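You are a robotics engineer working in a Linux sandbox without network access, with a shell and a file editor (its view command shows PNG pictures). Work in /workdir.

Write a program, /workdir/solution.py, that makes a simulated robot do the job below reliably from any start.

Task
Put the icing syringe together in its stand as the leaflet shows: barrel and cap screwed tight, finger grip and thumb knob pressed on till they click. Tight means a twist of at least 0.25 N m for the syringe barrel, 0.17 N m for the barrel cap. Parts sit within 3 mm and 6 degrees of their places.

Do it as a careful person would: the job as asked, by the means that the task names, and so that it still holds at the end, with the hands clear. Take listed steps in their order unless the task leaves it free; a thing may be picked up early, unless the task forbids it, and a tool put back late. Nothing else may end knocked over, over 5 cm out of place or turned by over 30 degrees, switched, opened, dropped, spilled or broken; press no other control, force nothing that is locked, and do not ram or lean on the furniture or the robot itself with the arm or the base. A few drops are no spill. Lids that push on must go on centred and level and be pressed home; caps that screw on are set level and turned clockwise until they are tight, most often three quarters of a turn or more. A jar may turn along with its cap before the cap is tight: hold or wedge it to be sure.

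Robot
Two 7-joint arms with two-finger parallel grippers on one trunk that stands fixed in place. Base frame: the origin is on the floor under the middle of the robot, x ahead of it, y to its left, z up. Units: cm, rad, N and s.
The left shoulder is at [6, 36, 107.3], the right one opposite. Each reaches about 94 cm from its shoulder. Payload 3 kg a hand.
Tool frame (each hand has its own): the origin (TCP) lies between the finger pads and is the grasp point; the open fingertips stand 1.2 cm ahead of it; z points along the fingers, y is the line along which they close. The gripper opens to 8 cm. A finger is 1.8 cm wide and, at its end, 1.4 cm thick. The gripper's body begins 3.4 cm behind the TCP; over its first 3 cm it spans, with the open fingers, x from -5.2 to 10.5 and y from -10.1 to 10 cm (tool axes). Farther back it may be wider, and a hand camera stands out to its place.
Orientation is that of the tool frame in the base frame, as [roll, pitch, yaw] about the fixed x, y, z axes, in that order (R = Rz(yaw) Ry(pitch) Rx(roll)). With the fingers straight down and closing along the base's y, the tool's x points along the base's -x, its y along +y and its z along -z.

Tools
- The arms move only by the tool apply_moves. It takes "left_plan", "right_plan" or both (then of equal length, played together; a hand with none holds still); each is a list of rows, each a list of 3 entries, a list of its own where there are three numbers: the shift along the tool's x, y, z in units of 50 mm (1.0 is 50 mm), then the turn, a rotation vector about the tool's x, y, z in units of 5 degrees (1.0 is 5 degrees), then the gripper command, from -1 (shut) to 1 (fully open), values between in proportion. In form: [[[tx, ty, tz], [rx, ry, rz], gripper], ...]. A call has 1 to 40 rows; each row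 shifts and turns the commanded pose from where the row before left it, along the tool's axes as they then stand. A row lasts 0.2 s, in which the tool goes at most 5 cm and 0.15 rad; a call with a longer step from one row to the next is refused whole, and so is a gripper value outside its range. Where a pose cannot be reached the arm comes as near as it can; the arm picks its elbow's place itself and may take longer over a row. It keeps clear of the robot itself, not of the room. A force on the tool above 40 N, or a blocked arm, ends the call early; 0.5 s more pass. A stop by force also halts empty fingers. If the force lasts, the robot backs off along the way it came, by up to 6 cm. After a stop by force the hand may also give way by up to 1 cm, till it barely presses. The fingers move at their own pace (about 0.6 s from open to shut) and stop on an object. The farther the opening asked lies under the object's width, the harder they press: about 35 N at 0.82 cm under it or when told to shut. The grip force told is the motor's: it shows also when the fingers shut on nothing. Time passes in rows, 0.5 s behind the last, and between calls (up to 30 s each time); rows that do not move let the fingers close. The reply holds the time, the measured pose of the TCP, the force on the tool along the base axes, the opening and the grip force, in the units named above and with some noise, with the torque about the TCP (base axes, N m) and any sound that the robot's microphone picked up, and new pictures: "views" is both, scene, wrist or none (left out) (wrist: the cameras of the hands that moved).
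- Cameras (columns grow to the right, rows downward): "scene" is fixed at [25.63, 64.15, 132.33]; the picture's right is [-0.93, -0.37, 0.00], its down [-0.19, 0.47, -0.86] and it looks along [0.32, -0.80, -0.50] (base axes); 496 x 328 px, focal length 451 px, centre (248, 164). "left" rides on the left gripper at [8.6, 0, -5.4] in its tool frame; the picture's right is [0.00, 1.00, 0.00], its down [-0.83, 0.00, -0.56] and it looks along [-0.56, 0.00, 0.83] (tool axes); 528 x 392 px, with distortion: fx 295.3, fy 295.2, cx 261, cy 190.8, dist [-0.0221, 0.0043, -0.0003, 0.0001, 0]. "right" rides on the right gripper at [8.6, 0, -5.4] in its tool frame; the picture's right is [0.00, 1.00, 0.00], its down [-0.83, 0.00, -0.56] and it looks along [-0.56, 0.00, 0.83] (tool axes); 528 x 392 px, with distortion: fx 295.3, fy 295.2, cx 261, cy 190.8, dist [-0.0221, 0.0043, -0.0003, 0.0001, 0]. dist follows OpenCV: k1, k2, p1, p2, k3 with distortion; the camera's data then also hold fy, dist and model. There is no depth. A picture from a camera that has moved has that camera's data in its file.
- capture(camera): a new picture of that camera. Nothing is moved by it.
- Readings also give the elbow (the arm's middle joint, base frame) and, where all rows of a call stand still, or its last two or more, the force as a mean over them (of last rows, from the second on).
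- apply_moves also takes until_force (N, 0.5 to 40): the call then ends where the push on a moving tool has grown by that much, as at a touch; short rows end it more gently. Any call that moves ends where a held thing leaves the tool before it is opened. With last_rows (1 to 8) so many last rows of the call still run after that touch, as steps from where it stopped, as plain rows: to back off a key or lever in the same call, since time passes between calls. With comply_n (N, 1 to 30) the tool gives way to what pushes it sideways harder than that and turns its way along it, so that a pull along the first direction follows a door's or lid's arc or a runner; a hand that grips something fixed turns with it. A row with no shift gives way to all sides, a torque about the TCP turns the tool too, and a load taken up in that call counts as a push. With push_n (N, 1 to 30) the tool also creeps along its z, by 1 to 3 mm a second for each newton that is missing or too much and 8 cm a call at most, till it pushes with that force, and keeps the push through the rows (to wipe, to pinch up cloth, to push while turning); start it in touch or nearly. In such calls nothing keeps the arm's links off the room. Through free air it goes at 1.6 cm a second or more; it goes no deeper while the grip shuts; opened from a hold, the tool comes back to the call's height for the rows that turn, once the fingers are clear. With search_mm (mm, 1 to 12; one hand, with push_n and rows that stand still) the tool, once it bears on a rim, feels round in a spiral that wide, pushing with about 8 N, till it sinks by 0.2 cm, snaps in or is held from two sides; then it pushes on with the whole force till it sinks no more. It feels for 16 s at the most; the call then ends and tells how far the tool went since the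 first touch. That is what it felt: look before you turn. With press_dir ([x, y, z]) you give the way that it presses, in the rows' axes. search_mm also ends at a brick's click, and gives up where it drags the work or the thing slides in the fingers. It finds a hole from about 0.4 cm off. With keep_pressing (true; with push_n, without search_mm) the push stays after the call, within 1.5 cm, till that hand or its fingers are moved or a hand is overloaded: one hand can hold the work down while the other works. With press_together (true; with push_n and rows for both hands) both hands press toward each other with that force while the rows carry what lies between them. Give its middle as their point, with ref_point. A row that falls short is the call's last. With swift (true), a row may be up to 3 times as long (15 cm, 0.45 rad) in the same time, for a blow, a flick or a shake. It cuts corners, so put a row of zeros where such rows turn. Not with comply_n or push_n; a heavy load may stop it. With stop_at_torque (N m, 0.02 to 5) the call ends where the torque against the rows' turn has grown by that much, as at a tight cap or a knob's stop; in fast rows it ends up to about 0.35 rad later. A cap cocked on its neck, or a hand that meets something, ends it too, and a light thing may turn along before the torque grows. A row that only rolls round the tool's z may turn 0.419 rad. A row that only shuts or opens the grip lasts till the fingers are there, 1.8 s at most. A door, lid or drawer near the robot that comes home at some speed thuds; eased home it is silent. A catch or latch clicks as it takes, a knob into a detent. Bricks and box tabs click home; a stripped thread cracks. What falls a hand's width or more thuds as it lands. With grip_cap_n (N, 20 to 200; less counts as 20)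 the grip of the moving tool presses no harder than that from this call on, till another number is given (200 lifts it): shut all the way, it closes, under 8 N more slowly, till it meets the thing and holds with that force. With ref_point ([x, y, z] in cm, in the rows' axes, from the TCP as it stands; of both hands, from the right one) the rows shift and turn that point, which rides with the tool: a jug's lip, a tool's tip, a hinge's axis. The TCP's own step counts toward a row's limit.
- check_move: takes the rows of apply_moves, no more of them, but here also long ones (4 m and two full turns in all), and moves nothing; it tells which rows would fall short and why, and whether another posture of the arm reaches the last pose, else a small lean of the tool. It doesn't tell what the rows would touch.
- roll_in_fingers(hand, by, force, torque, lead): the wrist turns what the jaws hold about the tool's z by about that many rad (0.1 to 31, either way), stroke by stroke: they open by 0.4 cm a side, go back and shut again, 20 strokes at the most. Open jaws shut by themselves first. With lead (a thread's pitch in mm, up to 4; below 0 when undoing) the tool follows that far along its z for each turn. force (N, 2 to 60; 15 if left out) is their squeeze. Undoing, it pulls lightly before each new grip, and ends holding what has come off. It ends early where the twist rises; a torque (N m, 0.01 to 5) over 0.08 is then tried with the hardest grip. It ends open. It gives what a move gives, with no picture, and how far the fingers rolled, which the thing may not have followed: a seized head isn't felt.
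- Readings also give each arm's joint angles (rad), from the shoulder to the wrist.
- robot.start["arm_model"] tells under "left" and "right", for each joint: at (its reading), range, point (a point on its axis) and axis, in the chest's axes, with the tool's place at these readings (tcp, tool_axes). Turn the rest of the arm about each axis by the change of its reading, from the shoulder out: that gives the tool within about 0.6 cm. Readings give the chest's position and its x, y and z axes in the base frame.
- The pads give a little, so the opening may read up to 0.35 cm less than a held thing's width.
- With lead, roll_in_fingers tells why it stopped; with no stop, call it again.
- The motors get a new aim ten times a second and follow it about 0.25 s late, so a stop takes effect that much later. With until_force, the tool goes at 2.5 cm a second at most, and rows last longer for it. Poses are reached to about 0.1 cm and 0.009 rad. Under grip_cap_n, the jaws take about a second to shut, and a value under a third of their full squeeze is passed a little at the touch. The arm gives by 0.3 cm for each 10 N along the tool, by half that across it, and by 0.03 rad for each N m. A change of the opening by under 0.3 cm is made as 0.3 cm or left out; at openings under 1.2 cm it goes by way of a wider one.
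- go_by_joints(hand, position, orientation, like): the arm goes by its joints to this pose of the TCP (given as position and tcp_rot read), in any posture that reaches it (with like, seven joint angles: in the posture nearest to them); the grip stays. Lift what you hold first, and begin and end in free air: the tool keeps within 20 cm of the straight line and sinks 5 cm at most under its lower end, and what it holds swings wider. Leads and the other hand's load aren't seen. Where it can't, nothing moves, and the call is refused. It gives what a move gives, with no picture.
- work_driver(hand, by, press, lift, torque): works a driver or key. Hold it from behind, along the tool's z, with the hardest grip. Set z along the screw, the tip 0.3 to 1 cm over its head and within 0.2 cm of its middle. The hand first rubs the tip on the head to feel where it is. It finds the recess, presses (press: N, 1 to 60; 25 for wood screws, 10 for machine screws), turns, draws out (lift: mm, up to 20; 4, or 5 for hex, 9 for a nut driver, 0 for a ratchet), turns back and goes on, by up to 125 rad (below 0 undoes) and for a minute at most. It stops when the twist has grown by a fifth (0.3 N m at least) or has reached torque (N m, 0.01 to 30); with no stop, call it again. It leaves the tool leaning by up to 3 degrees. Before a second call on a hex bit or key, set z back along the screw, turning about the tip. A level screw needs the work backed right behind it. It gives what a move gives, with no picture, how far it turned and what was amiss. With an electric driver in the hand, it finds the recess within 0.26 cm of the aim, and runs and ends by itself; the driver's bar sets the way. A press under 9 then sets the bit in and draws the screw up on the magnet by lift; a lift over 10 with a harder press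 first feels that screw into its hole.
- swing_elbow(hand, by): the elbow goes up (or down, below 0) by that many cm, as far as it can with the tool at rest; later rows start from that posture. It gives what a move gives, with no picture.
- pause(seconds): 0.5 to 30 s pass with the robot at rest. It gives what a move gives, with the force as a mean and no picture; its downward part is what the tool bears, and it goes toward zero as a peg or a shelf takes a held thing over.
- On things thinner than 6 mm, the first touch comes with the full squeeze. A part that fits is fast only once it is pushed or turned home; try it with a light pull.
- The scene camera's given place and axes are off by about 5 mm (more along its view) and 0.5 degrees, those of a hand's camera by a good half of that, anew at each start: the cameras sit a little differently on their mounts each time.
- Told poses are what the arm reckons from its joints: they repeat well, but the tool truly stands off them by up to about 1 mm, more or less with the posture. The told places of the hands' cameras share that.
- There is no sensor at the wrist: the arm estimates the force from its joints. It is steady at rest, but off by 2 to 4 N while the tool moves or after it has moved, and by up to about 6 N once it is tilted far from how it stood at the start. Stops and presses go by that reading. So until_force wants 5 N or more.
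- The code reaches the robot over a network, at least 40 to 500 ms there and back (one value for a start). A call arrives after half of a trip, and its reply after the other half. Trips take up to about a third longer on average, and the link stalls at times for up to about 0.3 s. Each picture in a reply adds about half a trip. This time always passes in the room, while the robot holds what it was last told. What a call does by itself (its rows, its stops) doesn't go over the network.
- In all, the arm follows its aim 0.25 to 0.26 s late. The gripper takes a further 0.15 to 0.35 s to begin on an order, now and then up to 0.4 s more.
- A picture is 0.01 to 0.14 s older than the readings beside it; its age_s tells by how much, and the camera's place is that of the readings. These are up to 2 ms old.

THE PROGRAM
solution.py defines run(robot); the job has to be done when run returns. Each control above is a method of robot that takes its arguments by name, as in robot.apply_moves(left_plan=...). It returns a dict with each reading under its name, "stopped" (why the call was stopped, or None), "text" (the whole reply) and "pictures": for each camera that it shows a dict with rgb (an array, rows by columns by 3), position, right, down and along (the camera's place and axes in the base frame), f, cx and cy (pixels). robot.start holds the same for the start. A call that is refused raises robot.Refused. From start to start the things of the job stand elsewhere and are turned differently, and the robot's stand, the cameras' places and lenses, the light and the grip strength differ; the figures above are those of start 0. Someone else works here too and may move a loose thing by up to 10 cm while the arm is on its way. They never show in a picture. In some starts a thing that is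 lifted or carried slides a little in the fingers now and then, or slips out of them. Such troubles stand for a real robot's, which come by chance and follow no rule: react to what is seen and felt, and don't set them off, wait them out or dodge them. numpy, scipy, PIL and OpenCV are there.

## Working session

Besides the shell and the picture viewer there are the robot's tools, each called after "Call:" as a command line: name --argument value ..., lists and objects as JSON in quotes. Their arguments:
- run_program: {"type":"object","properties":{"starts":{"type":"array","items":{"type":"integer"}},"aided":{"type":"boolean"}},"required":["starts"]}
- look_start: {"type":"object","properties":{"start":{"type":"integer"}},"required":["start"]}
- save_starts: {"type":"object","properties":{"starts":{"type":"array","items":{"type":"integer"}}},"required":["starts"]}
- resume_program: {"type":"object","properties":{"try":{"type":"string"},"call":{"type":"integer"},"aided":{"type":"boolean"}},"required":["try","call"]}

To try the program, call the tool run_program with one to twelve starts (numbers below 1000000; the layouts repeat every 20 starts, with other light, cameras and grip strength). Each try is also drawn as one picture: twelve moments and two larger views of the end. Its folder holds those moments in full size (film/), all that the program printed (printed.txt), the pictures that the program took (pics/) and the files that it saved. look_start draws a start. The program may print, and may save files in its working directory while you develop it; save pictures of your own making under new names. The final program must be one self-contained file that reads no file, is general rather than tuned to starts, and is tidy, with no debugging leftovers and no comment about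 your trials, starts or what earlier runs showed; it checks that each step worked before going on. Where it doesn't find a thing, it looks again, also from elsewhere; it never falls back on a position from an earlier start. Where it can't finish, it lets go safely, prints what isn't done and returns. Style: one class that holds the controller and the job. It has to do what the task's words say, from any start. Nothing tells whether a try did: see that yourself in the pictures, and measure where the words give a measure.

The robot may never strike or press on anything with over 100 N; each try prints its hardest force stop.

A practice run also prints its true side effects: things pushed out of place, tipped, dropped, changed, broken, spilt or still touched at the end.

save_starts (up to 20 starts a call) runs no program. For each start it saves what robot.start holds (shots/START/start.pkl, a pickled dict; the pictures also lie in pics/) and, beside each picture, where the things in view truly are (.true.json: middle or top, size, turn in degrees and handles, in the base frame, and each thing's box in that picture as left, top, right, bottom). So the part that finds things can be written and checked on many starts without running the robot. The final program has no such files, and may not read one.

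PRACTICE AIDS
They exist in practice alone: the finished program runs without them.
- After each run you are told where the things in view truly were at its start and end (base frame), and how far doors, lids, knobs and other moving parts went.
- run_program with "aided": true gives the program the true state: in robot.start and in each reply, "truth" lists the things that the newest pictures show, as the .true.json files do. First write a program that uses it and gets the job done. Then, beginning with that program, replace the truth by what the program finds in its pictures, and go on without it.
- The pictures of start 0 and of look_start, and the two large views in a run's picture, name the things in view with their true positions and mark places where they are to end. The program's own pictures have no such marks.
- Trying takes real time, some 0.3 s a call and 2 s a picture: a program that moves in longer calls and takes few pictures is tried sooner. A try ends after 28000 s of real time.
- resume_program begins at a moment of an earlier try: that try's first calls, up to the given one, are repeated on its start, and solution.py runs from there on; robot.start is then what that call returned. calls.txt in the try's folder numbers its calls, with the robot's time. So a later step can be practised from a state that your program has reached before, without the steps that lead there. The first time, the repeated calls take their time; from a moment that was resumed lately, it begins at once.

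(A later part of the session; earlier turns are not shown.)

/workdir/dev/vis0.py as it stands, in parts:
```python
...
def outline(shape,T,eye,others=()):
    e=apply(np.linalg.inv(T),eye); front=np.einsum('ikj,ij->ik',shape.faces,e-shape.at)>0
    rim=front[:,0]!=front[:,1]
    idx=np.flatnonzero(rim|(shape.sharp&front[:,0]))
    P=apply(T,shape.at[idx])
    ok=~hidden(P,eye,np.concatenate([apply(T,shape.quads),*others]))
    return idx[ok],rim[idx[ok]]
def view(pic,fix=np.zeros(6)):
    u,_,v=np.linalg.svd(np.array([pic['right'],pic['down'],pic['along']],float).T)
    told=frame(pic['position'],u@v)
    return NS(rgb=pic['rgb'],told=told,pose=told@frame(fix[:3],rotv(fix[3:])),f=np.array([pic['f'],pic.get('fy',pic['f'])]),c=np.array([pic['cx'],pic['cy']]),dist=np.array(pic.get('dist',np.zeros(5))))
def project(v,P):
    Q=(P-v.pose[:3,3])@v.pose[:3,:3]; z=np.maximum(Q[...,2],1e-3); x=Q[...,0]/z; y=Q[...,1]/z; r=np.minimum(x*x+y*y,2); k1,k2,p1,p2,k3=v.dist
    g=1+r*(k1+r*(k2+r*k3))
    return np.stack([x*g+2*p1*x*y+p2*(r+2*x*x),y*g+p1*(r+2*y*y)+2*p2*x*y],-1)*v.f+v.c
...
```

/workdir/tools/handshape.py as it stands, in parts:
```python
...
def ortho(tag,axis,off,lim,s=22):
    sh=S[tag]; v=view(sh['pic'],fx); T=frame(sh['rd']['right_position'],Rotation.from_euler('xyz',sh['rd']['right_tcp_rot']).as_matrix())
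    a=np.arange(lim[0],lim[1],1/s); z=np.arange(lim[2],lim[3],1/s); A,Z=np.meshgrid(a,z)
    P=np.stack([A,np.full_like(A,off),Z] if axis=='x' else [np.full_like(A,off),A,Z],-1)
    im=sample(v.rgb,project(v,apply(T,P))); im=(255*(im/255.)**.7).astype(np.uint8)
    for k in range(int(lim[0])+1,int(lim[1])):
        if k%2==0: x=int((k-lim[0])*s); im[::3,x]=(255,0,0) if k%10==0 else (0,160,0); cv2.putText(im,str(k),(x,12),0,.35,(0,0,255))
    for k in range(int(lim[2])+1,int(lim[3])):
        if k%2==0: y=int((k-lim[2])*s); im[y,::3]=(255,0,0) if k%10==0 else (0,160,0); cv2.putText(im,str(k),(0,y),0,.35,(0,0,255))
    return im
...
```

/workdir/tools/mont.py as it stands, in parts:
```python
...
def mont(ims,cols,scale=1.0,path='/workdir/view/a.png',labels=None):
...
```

View /workdir/view/a.png

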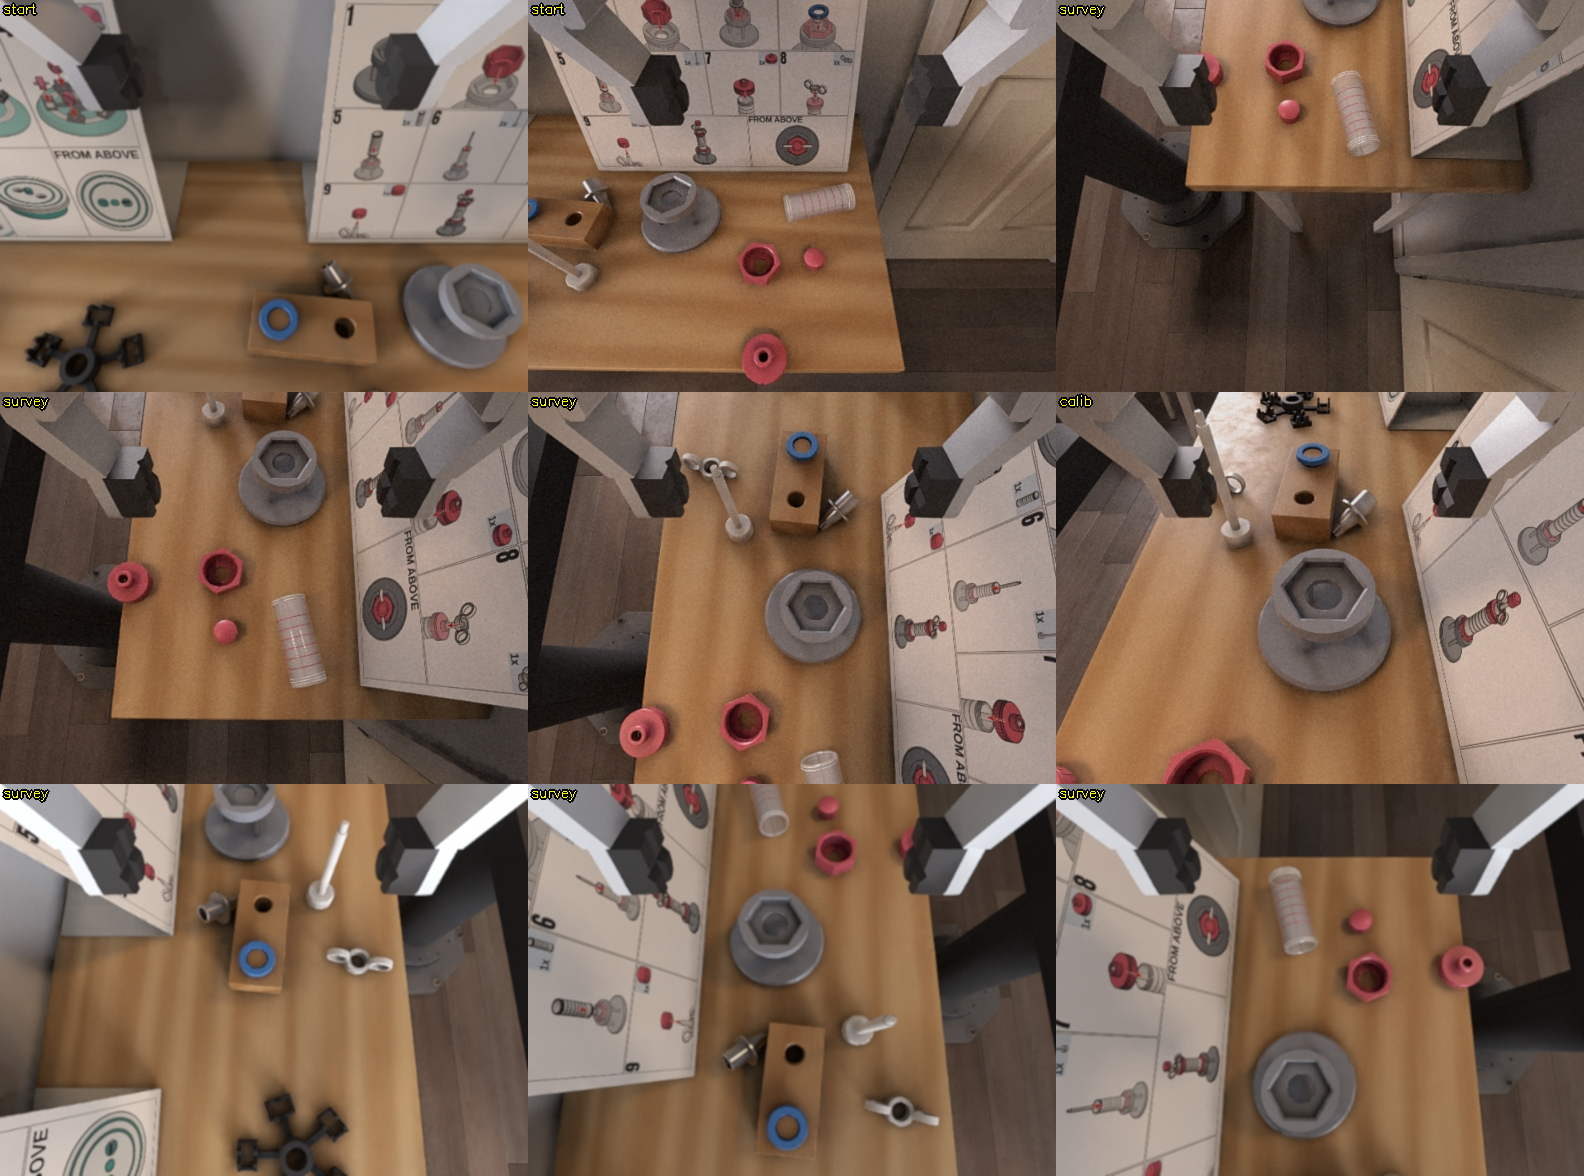

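```bash
cd /workdir; cat > tools/data.py <<'E'
import pickle,glob
def shots(s): return pickle.load(open('/workdir/runs/%s_start%d/shots.pkl'%('010' if s<10 else '011',s),'rb'))
def alltruth(S):
    T={}
    for s in S:
        for t in s['truth'] or []: T[t['name']]=t
    return T
E
python - <<'E'
import sys; sys.path[:0]=['dev','tools']
from data import *; from geo0 import *; from mont import mont
ims=[]
for s in range(20):
    S=shots(s); T=alltruth(S)
    st=T['syringe stand']; lf=T['syringe leaflet']
    out=[]
    for i in (4,9):
        v=view(S[i]['pic']); img=np.log(cv2.GaussianBlur(v.rgb.astype(np.float32),(0,0),1)+4); c=np.dstack([img[...,0]-img[...,1],img[...,1]-img[...,2],img[...,1]])
        w=np.median(c[20:260,180:350].reshape(-1,3),0)
        def at(P):
            uv=project(v,np.array(P,float))
            if not(5<uv[0]<523 and 5<uv[1]<265): return '     -     '
            return '%5.2f,%5.2f'%tuple(c[int(uv[1]),int(uv[0])][:2]-w[:2])
        ce=lambda n,d=(0,0,0):np.array(T[n]['centre'])+d
        out.append('w %.2f %.2f %.1f| st %s kn %s se %s ba %s pl %s'%(*w,at(ce('syringe stand',(3.2,0,3.3))),at(ce('thumb knob')),at(ce('silicone seal',(1.55,0,.3))),at(ce('syringe barrel')),at(ce('syringe plunger',(0,0,-5.5)))))
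    print(s,st['centre'][:2],st['yaw'],lf['centre'][:2],lf['yaw']); print('   ',out[0]); print('   ',out[1])
    ims.append(S[4]['pic']['rgb'][::-1,::-1])
mont(ims,5,0.6,labels=list(range(20)))
E
```

```text
0 [62.7, -2.8] -88.0 [81.6, 1.4] -91.0
    w 0.29 0.35 4.7| st -0.27,-0.40 kn      -      se -0.62,-0.68 ba      -      pl      -     
    w 0.33 0.38 4.6| st      -      kn      -      se -0.20,-0.40 ba      -      pl      -     
1 [53.3, -1.4] -93.0 [69.2, 6.6] -91.0
    w 0.28 0.34 4.5| st -0.29,-0.38 kn      -      se -0.47,-0.58 ba      -      pl      -     
    w 0.31 0.37 4.3| st      -      kn      -      se -0.77,-0.76 ba      -      pl      -     
2 [55.1, 11.6] -91.0 [71.5, 6.9] -90.0
    w 0.33 0.39 4.6| st -0.25,-0.37 kn      -      se      -      ba      -      pl -0.12,-0.23
    w 0.29 0.36 4.5| st -0.25,-0.38 kn      -      se -0.73,-0.75 ba      -      pl -0.19,-0.28
3 [42.0, 1.7] -109.0 [70.0, -2.8] -88.0
    w 0.30 0.42 4.7| st -0.25,-0.38 kn      -      se      -      ba      -      pl      -     
    w 0.29 0.40 4.5| st      -      kn      -      se -0.78,-0.78 ba      -      pl      -     
4 [61.6, 9.2] -90.0 [80.0, 7.5] -91.0
    w 0.29 0.37 5.1| st -0.18,-0.31 kn      -      se      -      ba -0.18,-0.31 pl      -     
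    w 0.31 0.41 5.0| st      -      kn      -      se -0.73,-0.75 ba      -      pl      -     
5 [64.0, -8.0] -90.0 [81.9, -8.0] -90.0
    w 0.27 0.31 4.9| st      -      kn      -      se -0.75,-0.72 ba      -      pl      -     
    w 0.30 0.35 5.0| st      -      kn      -      se -0.73,-0.72 ba      -      pl      -     
6 [52.4, -4.1] -87.0 [69.9, 7.3] -84.0
    w 0.29 0.38 5.0| st -0.24,-0.38 kn      -      se -0.62,-0.66 ba      -      pl      -     
    w 0.33 0.41 4.7| st      -      kn      -      se -0.72,-0.75 ba      -      pl      -     
7 [50.0, 6.9] -91.0 [65.7, 5.6] -91.0
    w 0.29 0.36 4.6| st -0.22,-0.35 kn      -      se      -      ba      -      pl -0.14,-0.24
    w 0.33 0.34 4.6| st      -      kn      -      se -0.55,-0.66 ba      -      pl      -     
8 [49.1, -7.8] 146.0 [67.3, -3.9] -90.0
    w 0.21 0.26 4.6| st      -      kn      -      se -0.72,-0.70 ba      -      pl      -     
    w 0.23 0.26 4.6| st      -      kn      -      se -0.63,-0.70 ba      -      pl      -     
9 [56.6, -1.1] -86.0 [71.9, -3.0] -90.0
    w 0.32 0.40 4.7| st -0.26,-0.41 kn      -      se      -      ba -0.18,-0.33 pl      -     
    w 0.33 0.45 4.7| st      -      kn      -      se -0.76,-0.76 ba      -      pl      -     
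10 [59.7, 2.3] -88.0 [76.9, 2.0] -90.0
    w 0.37 0.37 4.8| st -0.25,-0.39 kn  0.49,-0.44 se      -      ba      -      pl      -     
    w 0.34 0.37 4.9| st      -      kn  0.44,-0.50 se -0.74,-0.73 ba      -      pl      -     
11 [61.2, 2.1] -98.0 [77.0, 0.9] -90.0
    w 0.32 0.36 5.0| st -0.27,-0.42 kn      -      se      -      ba      -      pl      -     
    w 0.29 0.35 5.0| st      -      kn      -      se -0.72,-0.73 ba      -      pl      -     
12 [55.6, 8.4] -79.0 [71.6, 3.3] -91.0
    w 0.30 0.37 4.5| st -0.26,-0.38 kn  0.47,-0.48 se      -      ba      -      pl      -     
    w 0.31 0.35 4.7| st      -      kn  0.45,-0.40 se -0.62,-0.68 ba      -      pl      -     
13 [37.2, 3.1] -82.0 [66.7, -3.2] -91.0
    w 0.26 0.28 4.7| st -0.22,-0.34 kn      -      se -0.74,-0.73 ba      -      pl      -     
    w 0.24 0.23 4.5| st      -      kn      -      se -0.74,-0.73 ba      -      pl      -     
14 [51.2, 12.7] -86.0 [70.9, 10.5] -91.0
    w 0.39 0.48 4.7| st -0.23,-0.39 kn  0.46,-0.44 se      -      ba      -      pl      -     
    w 0.37 0.45 4.5| st -0.25,-0.39 kn      -      se -0.72,-0.78 ba      -      pl      -     
15 [49.0, -8.0] -90.0 [66.9, -8.0] -90.0
    w 0.22 0.27 4.6| st      -      kn  0.52,-0.42 se -0.68,-0.71 ba -0.17,-0.32 pl      -     
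    w 0.23 0.27 4.7| st      -      kn  0.50,-0.46 se -0.71,-0.72 ba -0.19,-0.32 pl      -     
16 [55.1, 12.5] 163.0 [71.5, 15.9] -90.0
    w 0.30 0.34 4.8| st -0.22,-0.36 kn      -      se      -      ba      -      pl      -     
    w 0.31 0.33 4.5| st -0.26,-0.37 kn      -      se -0.67,-0.73 ba      -      pl      -     
17 [55.8, 7.5] 82.0 [71.9, 12.0] -90.0
    w 0.38 0.51 4.8| st -0.21,-0.36 kn      -      se      -      ba -0.18,-0.36 pl -0.13,-0.26
    w 0.40 0.49 4.5| st      -      kn      -      se -0.44,-0.62 ba -0.21,-0.36 pl      -     
18 [58.9, -7.9] 79.0 [75.8, -8.3] -90.0
    w 0.23 0.30 4.9| st      -      kn      -      se -0.72,-0.71 ba      -      pl -0.16,-0.25
    w 0.26 0.31 4.6| st      -      kn      -      se -0.78,-0.75 ba      -      pl -0.23,-0.32
19 [50.1, -13.9] 2.0 [71.4, -7.4] -90.0
    w 0.32 0.41 4.7| st      -      kn      -      se -0.66,-0.69 ba      -      pl      -     
    w 0.30 0.41 4.7| st      -      kn      -      se -0.77,-0.76 ba      -      pl      -     
```

View /workdir/view/a.png

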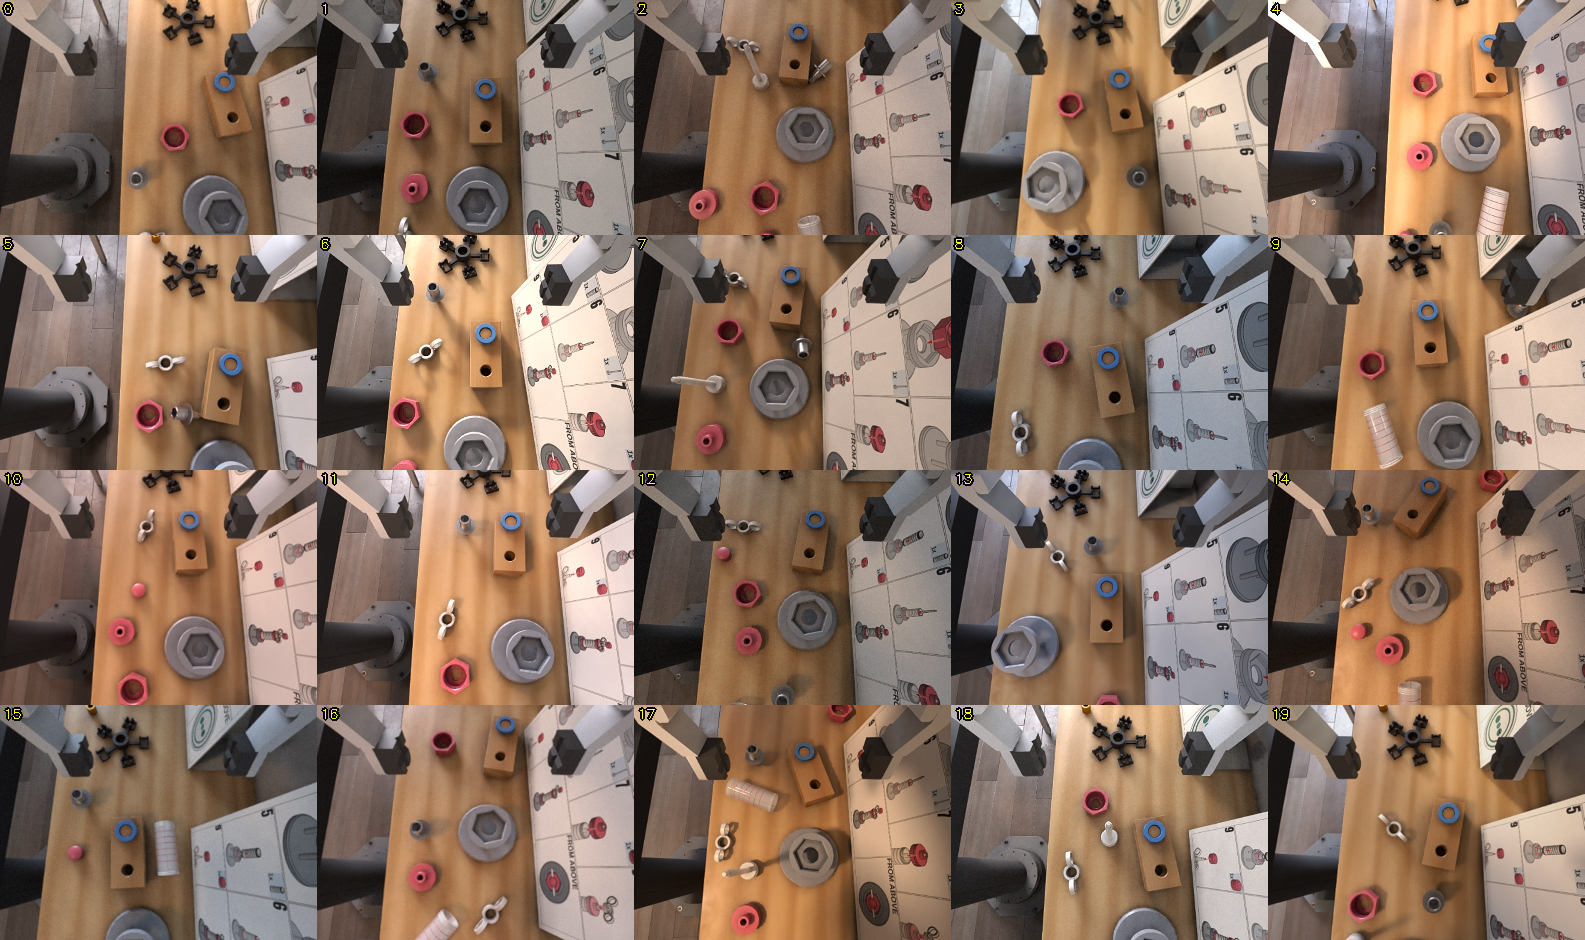

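```bash
mkdir -p /workdir/src && cd /workdir && cat > src/1_geometry.py <<'E'
"""Puts the icing syringe together in its stand.

The hand cameras find the parts by colour and measure them by fitting shape models to their edges. Grasps and paths
are chosen against a height map of the table. Each step is checked by height, force, sound and picture, and is done
again where it failed. Units: cm, N, N m; angles in degrees unless they come from the robot.
"""
from itertools import product
from types import SimpleNamespace as Record

import cv2
import numpy as np
from scipy.spatial.transform import Rotation

cv2.setNumThreads(1)

TABLE = 74.0
X, Y, Z = np.eye(3)


# ---------------------------------------------------------------- frames

def unit(v):
    return v / np.maximum(np.linalg.norm(v, axis=-1, keepdims=True), 1e-9)


def turn(axis, degrees):
    """Rotation matrix (or matrices) about a unit axis."""
    return Rotation.from_rotvec(np.multiply.outer(np.radians(degrees), axis)).as_matrix()


def exp(vector):
    return Rotation.from_rotvec(vector).as_matrix()


def log(matrix):
    return Rotation.from_matrix(matrix).as_rotvec()


def frame(position=(0, 0, 0), axes=np.eye(3)):
    """Pose matrix (or matrices) from a position and axes."""
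    position, axes = np.asarray(position, float), np.asarray(axes)
    pose = np.tile(np.eye(4), np.broadcast_shapes(position.shape[:-1], axes.shape[:-2]) + (1, 1))
    pose[..., :3, :3], pose[..., :3, 3] = axes, position
    return pose


def apply(pose, points):
    return points @ pose[:3, :3].T + pose[:3, 3]


def square(columns):
    """The rotation matrix nearest to three rounded axes."""
    u, _, v = np.linalg.svd(np.array(columns, float).T)
    return u @ v


def angle(a, b):
    return np.degrees(np.arccos(np.clip(np.dot(unit(a), unit(b)), -1, 1)))


def heading(v):
    return np.degrees(np.arctan2(v[1], v[0]))


def wrap(degrees, period=360):
    return (degrees + period / 2) % period - period / 2


def ramp(value, low, high):
    return np.clip((value - low) / (high - low), 0, 1)


# ---------------------------------------------------------------- shapes
# A solid is a grid of vertices, closed both ways: a row for each corner of its profile, a column for each step round.

def lathe(profile, place=np.eye(4), steps=36):
    """Solid of revolution from (radius, height) corners; a third entry makes that corner a hexagon."""
    a = np.arange(steps) * 2 * np.pi / steps
    hexagon, circle = 1 / np.cos((a + np.pi / 6) % (np.pi / 3) - np.pi / 6), 2 / (1 + np.cos(np.pi / steps))
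    radii = [max(r, 1e-3) * (hexagon if flats else circle) for r, _, *flats in profile]
    return apply(place, np.array([np.c_[r * np.cos(a), r * np.sin(a), np.full(steps, corner[1])]
                                  for r, corner in zip(radii, profile)]))


def prism(corners, x0, x1, pieces=1):
    """Solid with a cross-section of (y, z) corners, drawn out along x."""
    corners = np.array(corners, float)
    loop = np.concatenate([np.linspace(a, b, pieces, endpoint=False) for a, b in zip(corners, np.roll(corners, -1, 0))])
    hub = loop.mean(0) + 1e-3 * (loop - loop.mean(0))
    rows = [(x0, hub)] + [(x, loop) for x in np.linspace(x0, x1, pieces + 1)] + [(x1, hub)]
    return np.array([np.c_[np.full(len(loop), x), section] for x, section in rows])


def block(x0, x1, y0, y1, z0, z1):
    return prism([(y0, z0), (y1, z0), (y1, z1), (y0, z1)], x0, x1)


def faces(solids):
    return np.concatenate([np.stack([v, np.roll(v, -1, 1), np.roll(v, (-1, -1), (0, 1)), np.roll(v, -1, 0)], 2)
                           .reshape(-1, 4, 3) for v in solids])


def skin(solids, gap):
    """Points on the surface, about gap apart."""
    points = []
    for a, b, c, d in faces(solids):
        s, t = (np.linspace(0, 1, int(max(np.linalg.norm(p), np.linalg.norm(q)) / gap) + 2)[:, None]
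                for p, q in ((b - a, c - d), (d - a, c - b)))
        points.append(((a + s * (b - a))[:, None] * (1 - t) + (d + s * (c - d))[:, None] * t).reshape(-1, 3))
    points = np.concatenate(points)
    return points[np.unique(np.round(points / gap * 1.3).astype(int), axis=0, return_index=True)[1]]


def shape(solids, gap=0.45):
    """What the picture fit needs of a thing: faces, and points along its edges with the two normals there."""
    starts, ends, normals = [], [], []
    for v in solids:
        right, up = np.roll(v, -1, 1), np.roll(v, -1, 0)
        normal = unit(np.cross(np.roll(right, -1, 0) - v, up - right))
        for end, beside in ((right, np.roll(normal, 1, 0)), (up, np.roll(normal, 1, 1))):
            edge = (np.linalg.norm(end - v, axis=-1) > 0.06) & ((normal * beside).sum(-1) < 0.9999)
            starts.append(v[edge]), ends.append(end[edge]), normals.append(np.stack([normal, beside], 2)[edge])
    starts, ends, normals = map(np.concatenate, (starts, ends, normals))
    count = np.ceil(np.linalg.norm(ends - starts, axis=1) / gap).astype(int)
    edge = np.repeat(np.arange(len(count)), count)
    along = ((ends - starts) / count[:, None])[edge]
    at = starts[edge] + along * (np.concatenate([np.arange(n) for n in count]) + 0.5)[:, None]
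    surface = skin(solids, gap / 2)
    middle = (surface.min(0) + surface.max(0)) / 2
    return Record(solids=solids, faces=faces(solids), at=at, along=along, normals=normals[edge],
                  sharp=normals[edge].prod(1).sum(1) < 0.87, skin=surface, middle=middle,
                  radius=np.linalg.norm(surface - middle, axis=1).max())


def hand_solids(opening):
    """The hand in the tool frame: two fingers, body, box, camera, its stalk, and the wrist."""
    finger = np.array([(0, 1.2), (0, -0.6), (1.0, -2.2), (1.0, -3.4), (2.7, -3.4), (2.7, -2.2), (1.45, 0.0), (1.45, 1.2)])
    finger = finger + (opening / 2, 0)
    return [prism(finger, -0.95, 0.95), prism(finger[::-1] * (-1, 1), -0.95, 0.95),
            block(-2.2, 2.2, -10.4, 10.4, -15, -3.4), block(-5.3, -2.2, -1.7, 1.7, -8, -4.2),
            block(7.3, 10.8, -1.5, 1.5, -8.2, -4.4), block(2.2, 9, -1.5, 1.5, -11, -7),
            lathe([(0, -28), (6, -28), (6, -15), (4.6, -11), (0, -11)], steps=12)]


HEX = True
SOLIDS = {
    'stand': [lathe([(0, 0), (5.8, 0), (5.8, 0.85), (5.55, 1.15), (0, 1.15)]),
              lathe([(1.4, 5), (3.7, 5), (3.7, 6.5), (2.75, 6.5, HEX), (2.55, 6.3, HEX), (2.55, 5.6, HEX), (1.4, 5.6)])],
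    'ring': [lathe([(1.05, 0), (2.5, 0, HEX), (2.5, 2.1, HEX), (2.2, 2.1), (2.05, 1.95), (2.05, 0.33), (1.05, 0.33)])],
    'nozzle': [lathe([(0, 0), (0.5, 0), (0.96, 3), (1.95, 3), (1.95, 3.2), (1.04, 3.2), (1.04, 5.65), (0.8, 5.65),
                      (0.8, 2.5), (0, 2.5)])],
    'seal': [lathe([(1.15, 0), (2, 0), (2, 0.6), (1.15, 0.6)])],
    'barrel': [lathe([(1.72, 0), (1.97, 0), (1.97, 10), (1.72, 10)])],
    'plunger': [lathe([(0, 0), (1.6, 0), (1.6, 1.7), (0.5, 1.7), (0.5, 12.45), (0.35, 12.45), (0.35, 13.45), (0, 13.45)])],
    'cap': [lathe([(2.05, 0), (2.5, 0), (2.5, 1.58), (1, 1.58), (1, 2.75), (0.57, 2.75), (0.57, 1.2), (2.05, 1.2)])],
    'grip': [lathe([(1.04, 0), (1.5, 0), (1.5, 1.15), (1.04, 1.15)])] +
            [lathe([(1.03, -0.4), (1.31, -0.4), (1.31, 0.4), (1.03, 0.4)], frame((x, 0, 1.32), turn(X, 90)), 24)
             for x in (-2.62, 2.62)],
    'knob': [lathe([(0.37, 0), (1.4, 0), (1.4, 1.45), (0.7, 1.72), (0, 1.8), (0, 1), (0.37, 1)])],
    'holder': [block(-6.5, 6.5, -3, 3, 0, 3.6), lathe([(1.2, 3.6), (1.25, 3.6), (1.25, 3.61), (1.2, 3.61)], frame((3.6, 0, 0)))],
    'leaflet': [prism([(-7.25, 0), (7.25, 0), (7.25, 28.7)], -21, 21, 10)],
}
E
cat > src/2_vision.py <<'E'


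# ---------------------------------------------------------------- pictures

AREA = np.array([(26.0, -52.0), (92.0, 78.0)])
CELL = 0.5
CELLS = np.stack(np.meshgrid(*(np.arange(a, b, CELL) for a, b in AREA.T), indexing='ij'), -1).astype(np.float32)


def make_view(picture, camera, opening, tool):
    """A picture with its camera; camera.mount is the measured offset of the camera from its told place."""
    told = frame(picture['position'], square([picture['right'], picture['down'], picture['along']]))
    return Record(rgb=picture['rgb'], camera=camera, told=told, pose=told @ camera.mount, tool=tool,
                  fingers=apply(tool, faces(hand_solids(opening)[:2])), dist=picture['dist'],
                  focus=np.array([picture['f'], picture['fy']]), centre=np.array([picture['cx'], picture['cy']]))


def project(view, points):
    local = (points - view.pose[:3, 3]) @ view.pose[:3, :3]
    depth = np.maximum(local[..., 2], 1e-2)
    x, y = local[..., 0] / depth, local[..., 1] / depth
    r = np.minimum(x * x + y * y, 2)
    k1, k2, p1, p2, k3 = view.dist
    gain = 1 + r * (k1 + r * (k2 + r * k3))
    pixels = np.stack([x * gain + 2 * p1 * x * y + p2 * (r + 2 * x * x), y * gain + p1 * (r + 2 * y * y) + 2 * p2 * x * y], -1)
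    return np.clip(pixels * view.focus + view.centre, -5000, 5000)


def sample(image, pixels, method=cv2.INTER_LINEAR):
    """Image values at a table of pixels; zero outside the image."""
    return cv2.remap(image, pixels.astype(np.float32), None, method)


def chroma(view):
    """Logarithms of red over green, of green over blue, and of the brightness."""
    red, green, blue = np.moveaxis(np.log(cv2.GaussianBlur(view.rgb.astype(np.float32), (0, 0), 0.9) + 4), -1, 0)
    return np.dstack([red - green, green - blue, np.maximum(red, green)])


def wood_chroma(views):
    """The table's colour as one camera shows it: the middle of the orange pixels."""
    pixels = np.concatenate([chroma(v)[:260:3, 120:400:3].reshape(-1, 3) for v in views])
    orange = pixels[(pixels[:, 1] > 0.6 * pixels[:, 0]) & (pixels[:, 2] > np.percentile(pixels[:, 2], 30))]
    return np.median(orange[orange[:, 1] > 0.7 * np.percentile(orange[:, 1], 80)], 0)


def colour_map(view, colour):
    """How far each pixel has a colour, from 0 to 1, judged against the table's wood."""
    redder, yellower, brighter = np.moveaxis(chroma(view) - view.camera.wood, -1, 0)
    red, blue, lit = ramp(redder, 0.12, 0.28), ramp(-redder, 0.42, 0.55), ramp(brighter, -1.6, -1.1)
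    other = ramp(-yellower, 0.09, 0.22)
    return {'red': red * ramp(redder - yellower, 0.3, 0.55), 'blue': blue, 'pale': other * (1 - red) * (1 - blue) * lit,
            'wood': (1 - other) * (1 - ramp(redder - yellower, 0.3, 0.55)) * lit}[colour].astype(np.float32)


def open_pixels(view, things):
    """1 where neither the fingers nor one of these things is in the way."""
    mask = np.ones(view.rgb.shape[:2], np.uint8)
    for quads in [view.fingers] + [apply(t.pose, t.shape.faces) for t in things]:
        ahead = ((quads - view.pose[:3, 3]) @ view.pose[:3, 2] > 1).all(1)
        for corners in project(view, quads[ahead]).round().astype(np.int32):
            cv2.fillConvexPoly(mask, corners, 0)
    return cv2.erode(mask, np.ones((5, 5))).astype(np.float32)


def colour_layers(views, colour, things):
    """A function of the height over the table: for each cell, how far the views show the colour there, and how many see it."""
    masks = [open_pixels(v, things) for v in views]
    images, layers = [np.dstack([colour_map(v, colour) * m, m]) for v, m in zip(views, masks)], {}

    def layer(height):
        if height not in layers:
            points = np.dstack([CELLS, np.full(CELLS.shape[:2], TABLE + height, np.float32)])
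            total = sum(sample(image, project(v, points)) for v, image in zip(views, images))
            layers[height] = total[..., 0] / np.maximum(total[..., 1], 0.5), total[..., 1]
        return layers[height]
    return layer


def colour_match(layer, points, ground):
    """For each cell: how well a thing made of these points, standing there, fills its colour and leaves its surround free."""
    cells = np.round(points[:, :2] / CELL).astype(int)
    reach = abs(cells).max() + 4
    print_ = np.zeros((2 * reach + 1,) * 2, np.uint8)
    print_[tuple((cells + reach).T)] = 1
    surround = (cv2.dilate(print_, np.ones((3, 3)), iterations=3) - cv2.dilate(print_, np.ones((3, 3)))).astype(np.float32)
    step = CELL * np.ceil(np.ptp(points[:, 2]) / 5)
    heights, filled, seen = np.round(points[:, 2] / step) * step, 0, 0
    for height in np.unique(heights):
        kernel = np.zeros_like(surround)
        np.add.at(kernel, tuple((cells[heights == height] + reach).T), 1 / len(points))
        share, count = layer(height)
        filled = filled + cv2.filter2D(share, -1, kernel, borderType=cv2.BORDER_CONSTANT)
        seen = seen + cv2.filter2D(np.minimum(count, 1), -1, kernel, borderType=cv2.BORDER_CONSTANT)
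    return filled / np.maximum(seen, 0.7) - 0.7 * cv2.filter2D(layer(ground)[0], -1, surround / surround.sum())


def hidden(points, eye, quads):
    """Which points lie behind one of these faces."""
    corners = (quads - eye).astype(np.float32)
    normals = unit(np.cross(corners[:, 2] - corners[:, 0], corners[:, 3] - corners[:, 1]))
    depth = (normals * corners[:, 0]).sum(1)
    corners, normals, depth = corners[depth < 0], normals[depth < 0], depth[depth < 0]
    rays = (points - eye).astype(np.float32).T
    sides = np.cross(corners, np.roll(corners, -1, 1)).reshape(-1, 3)
    within = (sides @ rays <= 0).reshape(len(corners), 4, -1).all(1)
    return (within & (normals @ rays < depth[:, None] - 0.06)).any(0)


def outline(thing, view, others):
    """The edge points of a thing that a view should show, and what share of its edges that is."""
    eye, model = view.pose[:3, 3], thing.shape
    front = np.einsum('ikj,ij->ik', model.normals, apply(np.linalg.inv(thing.pose), eye) - model.at) > 0
    index = np.flatnonzero((front[:, 0] != front[:, 1]) | (model.sharp & front[:, 0]))
    index = index[~hidden(apply(thing.pose, model.at[index]), eye, apply(thing.pose, model.faces))]
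    whole, pixels = len(index), project(view, apply(thing.pose, model.at[index]))
    index = index[((pixels > 6) & (pixels < np.array(view.rgb.shape[1::-1]) - 7)).all(1)]
    if len(index):
        points, blocking = apply(thing.pose, model.at[index]), [view.fingers]
        for other in others:
            middle = apply(other.pose, other.shape.middle) - eye
            if other is not thing and np.linalg.norm(np.cross(unit(points - eye), middle), axis=1).min() < other.shape.radius:
                blocking.append(apply(other.pose, other.shape.faces))
        index = index[~hidden(points, eye, np.concatenate(blocking))]
    return index, len(index) / max(whole, 1)


def edge_offsets(thing, view, index, spread):
    """For edge points of the model: how far the picture's edge lies off (px), how sure that is, the length that each
    point stands for, and how the offset changes as the point shifts."""
    points = apply(thing.pose, thing.shape.at[index])
    pixels = project(view, points)
    slope = np.stack([project(view, points + 0.01 * axis) - pixels for axis in (X, Y, Z)], -1) / 0.01
    tangent = np.einsum('nij,nj->ni', slope, thing.shape.along[index] @ thing.pose[:3, :3].T)
    length, tangent = np.minimum(np.linalg.norm(tangent, axis=1) / 4, 1), unit(tangent)
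    normal, steps = tangent[:, ::-1] * (1, -1), np.arange(-np.ceil(2 * spread + 1.5), 2 * spread + 1.6, 0.5)
    if not hasattr(view, 'smooth'):
        view.smooth = cv2.GaussianBlur(view.rgb, (0, 0), 0.7)
        view.grain = 1.5 + 2.5 * np.median(abs(np.diff(view.smooth[::2, :, 1].astype(np.float32), axis=1)).clip(0.5))
    line = pixels[:, None] + normal[:, None] * steps[:, None]
    profile = sum(sample(view.smooth, line + side * tangent[:, None], cv2.INTER_CUBIC).astype(np.float32)
                  for side in (-1.5, -0.5, 0.5, 1.5)) / 4
    change = profile[:, 2:] - profile[:, :-2]
    strength = np.sqrt((change ** 2).sum(-1) + 4 * ((change - change.mean(-1, keepdims=True)) ** 2).sum(-1))
    before, here, after = strength[:, :-2], strength[:, 1:-1], strength[:, 2:]
    offsets = steps[2:-2] + 0.25 * np.clip((after - before) / np.maximum(2 * here - before - after, 1e-3), -1, 1)
    weights = (here >= before) * (here > after) * here ** 2 / (here ** 2 + (3 * view.grain) ** 2)
    weights = weights * np.exp(-offsets ** 2 / (2 * spread ** 2))
    total = weights.sum(1)
    return ((weights * offsets).sum(1) / np.maximum(total, 1e-9), weights.max(1), length,
            np.einsum('ni,nij->nj', normal, slope))


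def fit(things, views, others=(), spreads=(4, 3, 2, 1.5, 1, 0.8), cameras=(), axes=np.eye(3)):
    """Moves the things, and the mounts of these cameras, till the models' edges lie on those in the pictures.

    thing.slack tells how far each shift (cm) and turn (degrees) along the axes may be off. Afterwards thing.match is
    the share of its edges that the pictures bear out, and thing.shown the share that they show at best."""
    slack = np.concatenate([t.slack for t in things] + [(0.3, 0.3, 0.3, 0.4, 0.4, 0.4)] * len(cameras)).reshape(-1, 6)
    prior = 1 / (slack * ((1,) * 3 + (np.pi / 180,) * 3)).ravel() ** 2
    moved, outlines = np.zeros(len(prior)), {}
    for round_, spread in enumerate((*spreads, None)):
        if round_ in (0, 3):
            outlines = {(i, j): outline(t, v, (*things, *others)) for (i, t), (j, v) in product(enumerate(things), enumerate(views))}
        normal, pull, borne = np.diag(prior), -prior * moved, np.zeros((len(things), 2))
        for (i, j), (index, _) in outlines.items():
            if len(index) < 4:
                continue
            thing, view = things[i], views[j]
            offset, sure, length, slope = edge_offsets(thing, view, index, spread or 1.0)
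            borne[i] += sure @ length, length.sum()
            points, rows = apply(thing.pose, thing.shape.at[index]), np.zeros((len(index), len(slack), 6))
            rows[:, i] = np.c_[slope @ axes, np.cross(points - apply(thing.pose, thing.shape.middle), slope) @ axes]
            for k, camera in enumerate(cameras, len(things)):
                if camera is view.camera:
                    rows[:, k] = -np.c_[slope @ view.pose[:3, :3], np.cross(points - view.pose[:3, 3], slope) @ view.pose[:3, :3]]
            rows, weight = rows.reshape(len(index), -1), length * sure / (sure + 0.2) / (spread or 1.0) ** 2
            normal, pull = normal + rows.T @ (rows * weight[:, None]), pull + rows.T @ (weight * offset)
        if spread is None:
            break
        step = np.linalg.solve(normal, pull)
        moved, step = moved + step, step.reshape(-1, 6)
        for thing, change in zip(things, step):
            middle = apply(thing.pose, thing.shape.middle)
            thing.pose = frame(middle + axes @ change[:3], exp(axes @ change[3:])) @ frame(-middle) @ thing.pose
        for camera, change in zip(cameras, step[len(things):]):
            camera.mount = camera.mount @ frame(change[:3], exp(change[3:]))
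        for view in views:
            view.pose = view.told @ view.camera.mount
    for i, thing in enumerate(things):
        thing.match = borne[i, 0] / max(borne[i, 1], 10)
        thing.shown = max(outlines[i, j][1] for j in range(len(views)))
E
cat > /tmp/t1.py <<'E'
import sys,time; sys.path[:0]=['/workdir/tools']
exec(open('/workdir/src/1_geometry.py').read()+open('/workdir/src/2_vision.py').read())
from data import *; from mont import mont
def views_of(S,cams):
    out=[]
    for s in S:
        h=s['cam']; rd=s['rd']; out.append(make_view(s['pic'],cams[h],rd[h+'_opening'],frame(rd[h+'_position'],Rotation.from_euler('xyz',rd[h+'_tcp_rot']).as_matrix())))
    return out
if __name__=='__main__':
    ims=[]
    for s,i in ((2,4),(2,9),(8,3),(17,4),(6,9),(13,10)):
        S=shots(s); cams={h:Record(mount=np.eye(4)) for h in('left','right')}; V=views_of(S,cams)
        cams['right'].wood=wood_chroma(V[2:5]); cams['left'].wood=wood_chroma(V[8:11]); print(cams['right'].wood,cams['left'].wood)
        v=V[i]; m=open_pixels(v,[])
        c=np.dstack([colour_map(v,'red')+colour_map(v,'pale'),colour_map(v,'pale')+.4*colour_map(v,'wood'),colour_map(v,'blue')+colour_map(v,'pale')])
        ims+=[(v.rgb*(0.5+0.5*m[...,None])).astype(np.uint8)[::-1,::-1],(c.clip(0,1)*255).astype(np.uint8)[::-1,::-1]]
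    mont(ims,4,0.75)
E
python /tmp/t1.py
```

```text
[0.33838987 0.40965462 5.0105286 ] [0.2791772 0.3673997 5.010521 ]
[0.33838987 0.40965462 5.0105286 ] [0.2791772 0.3673997 5.010521 ]
[0.20890331 0.26358318 4.8737264 ] [0.23132539 0.26927686 4.8384495 ]
[0.3883438 0.5241265 5.2815433] [0.3927493  0.49247003 4.968896  ]
[0.29197407 0.3712902  5.230021  ] [0.3212862  0.40162754 5.075138  ]
[0.26715493 0.29270697 4.942731  ] [0.24416828 0.23786402 4.839459  ]
```

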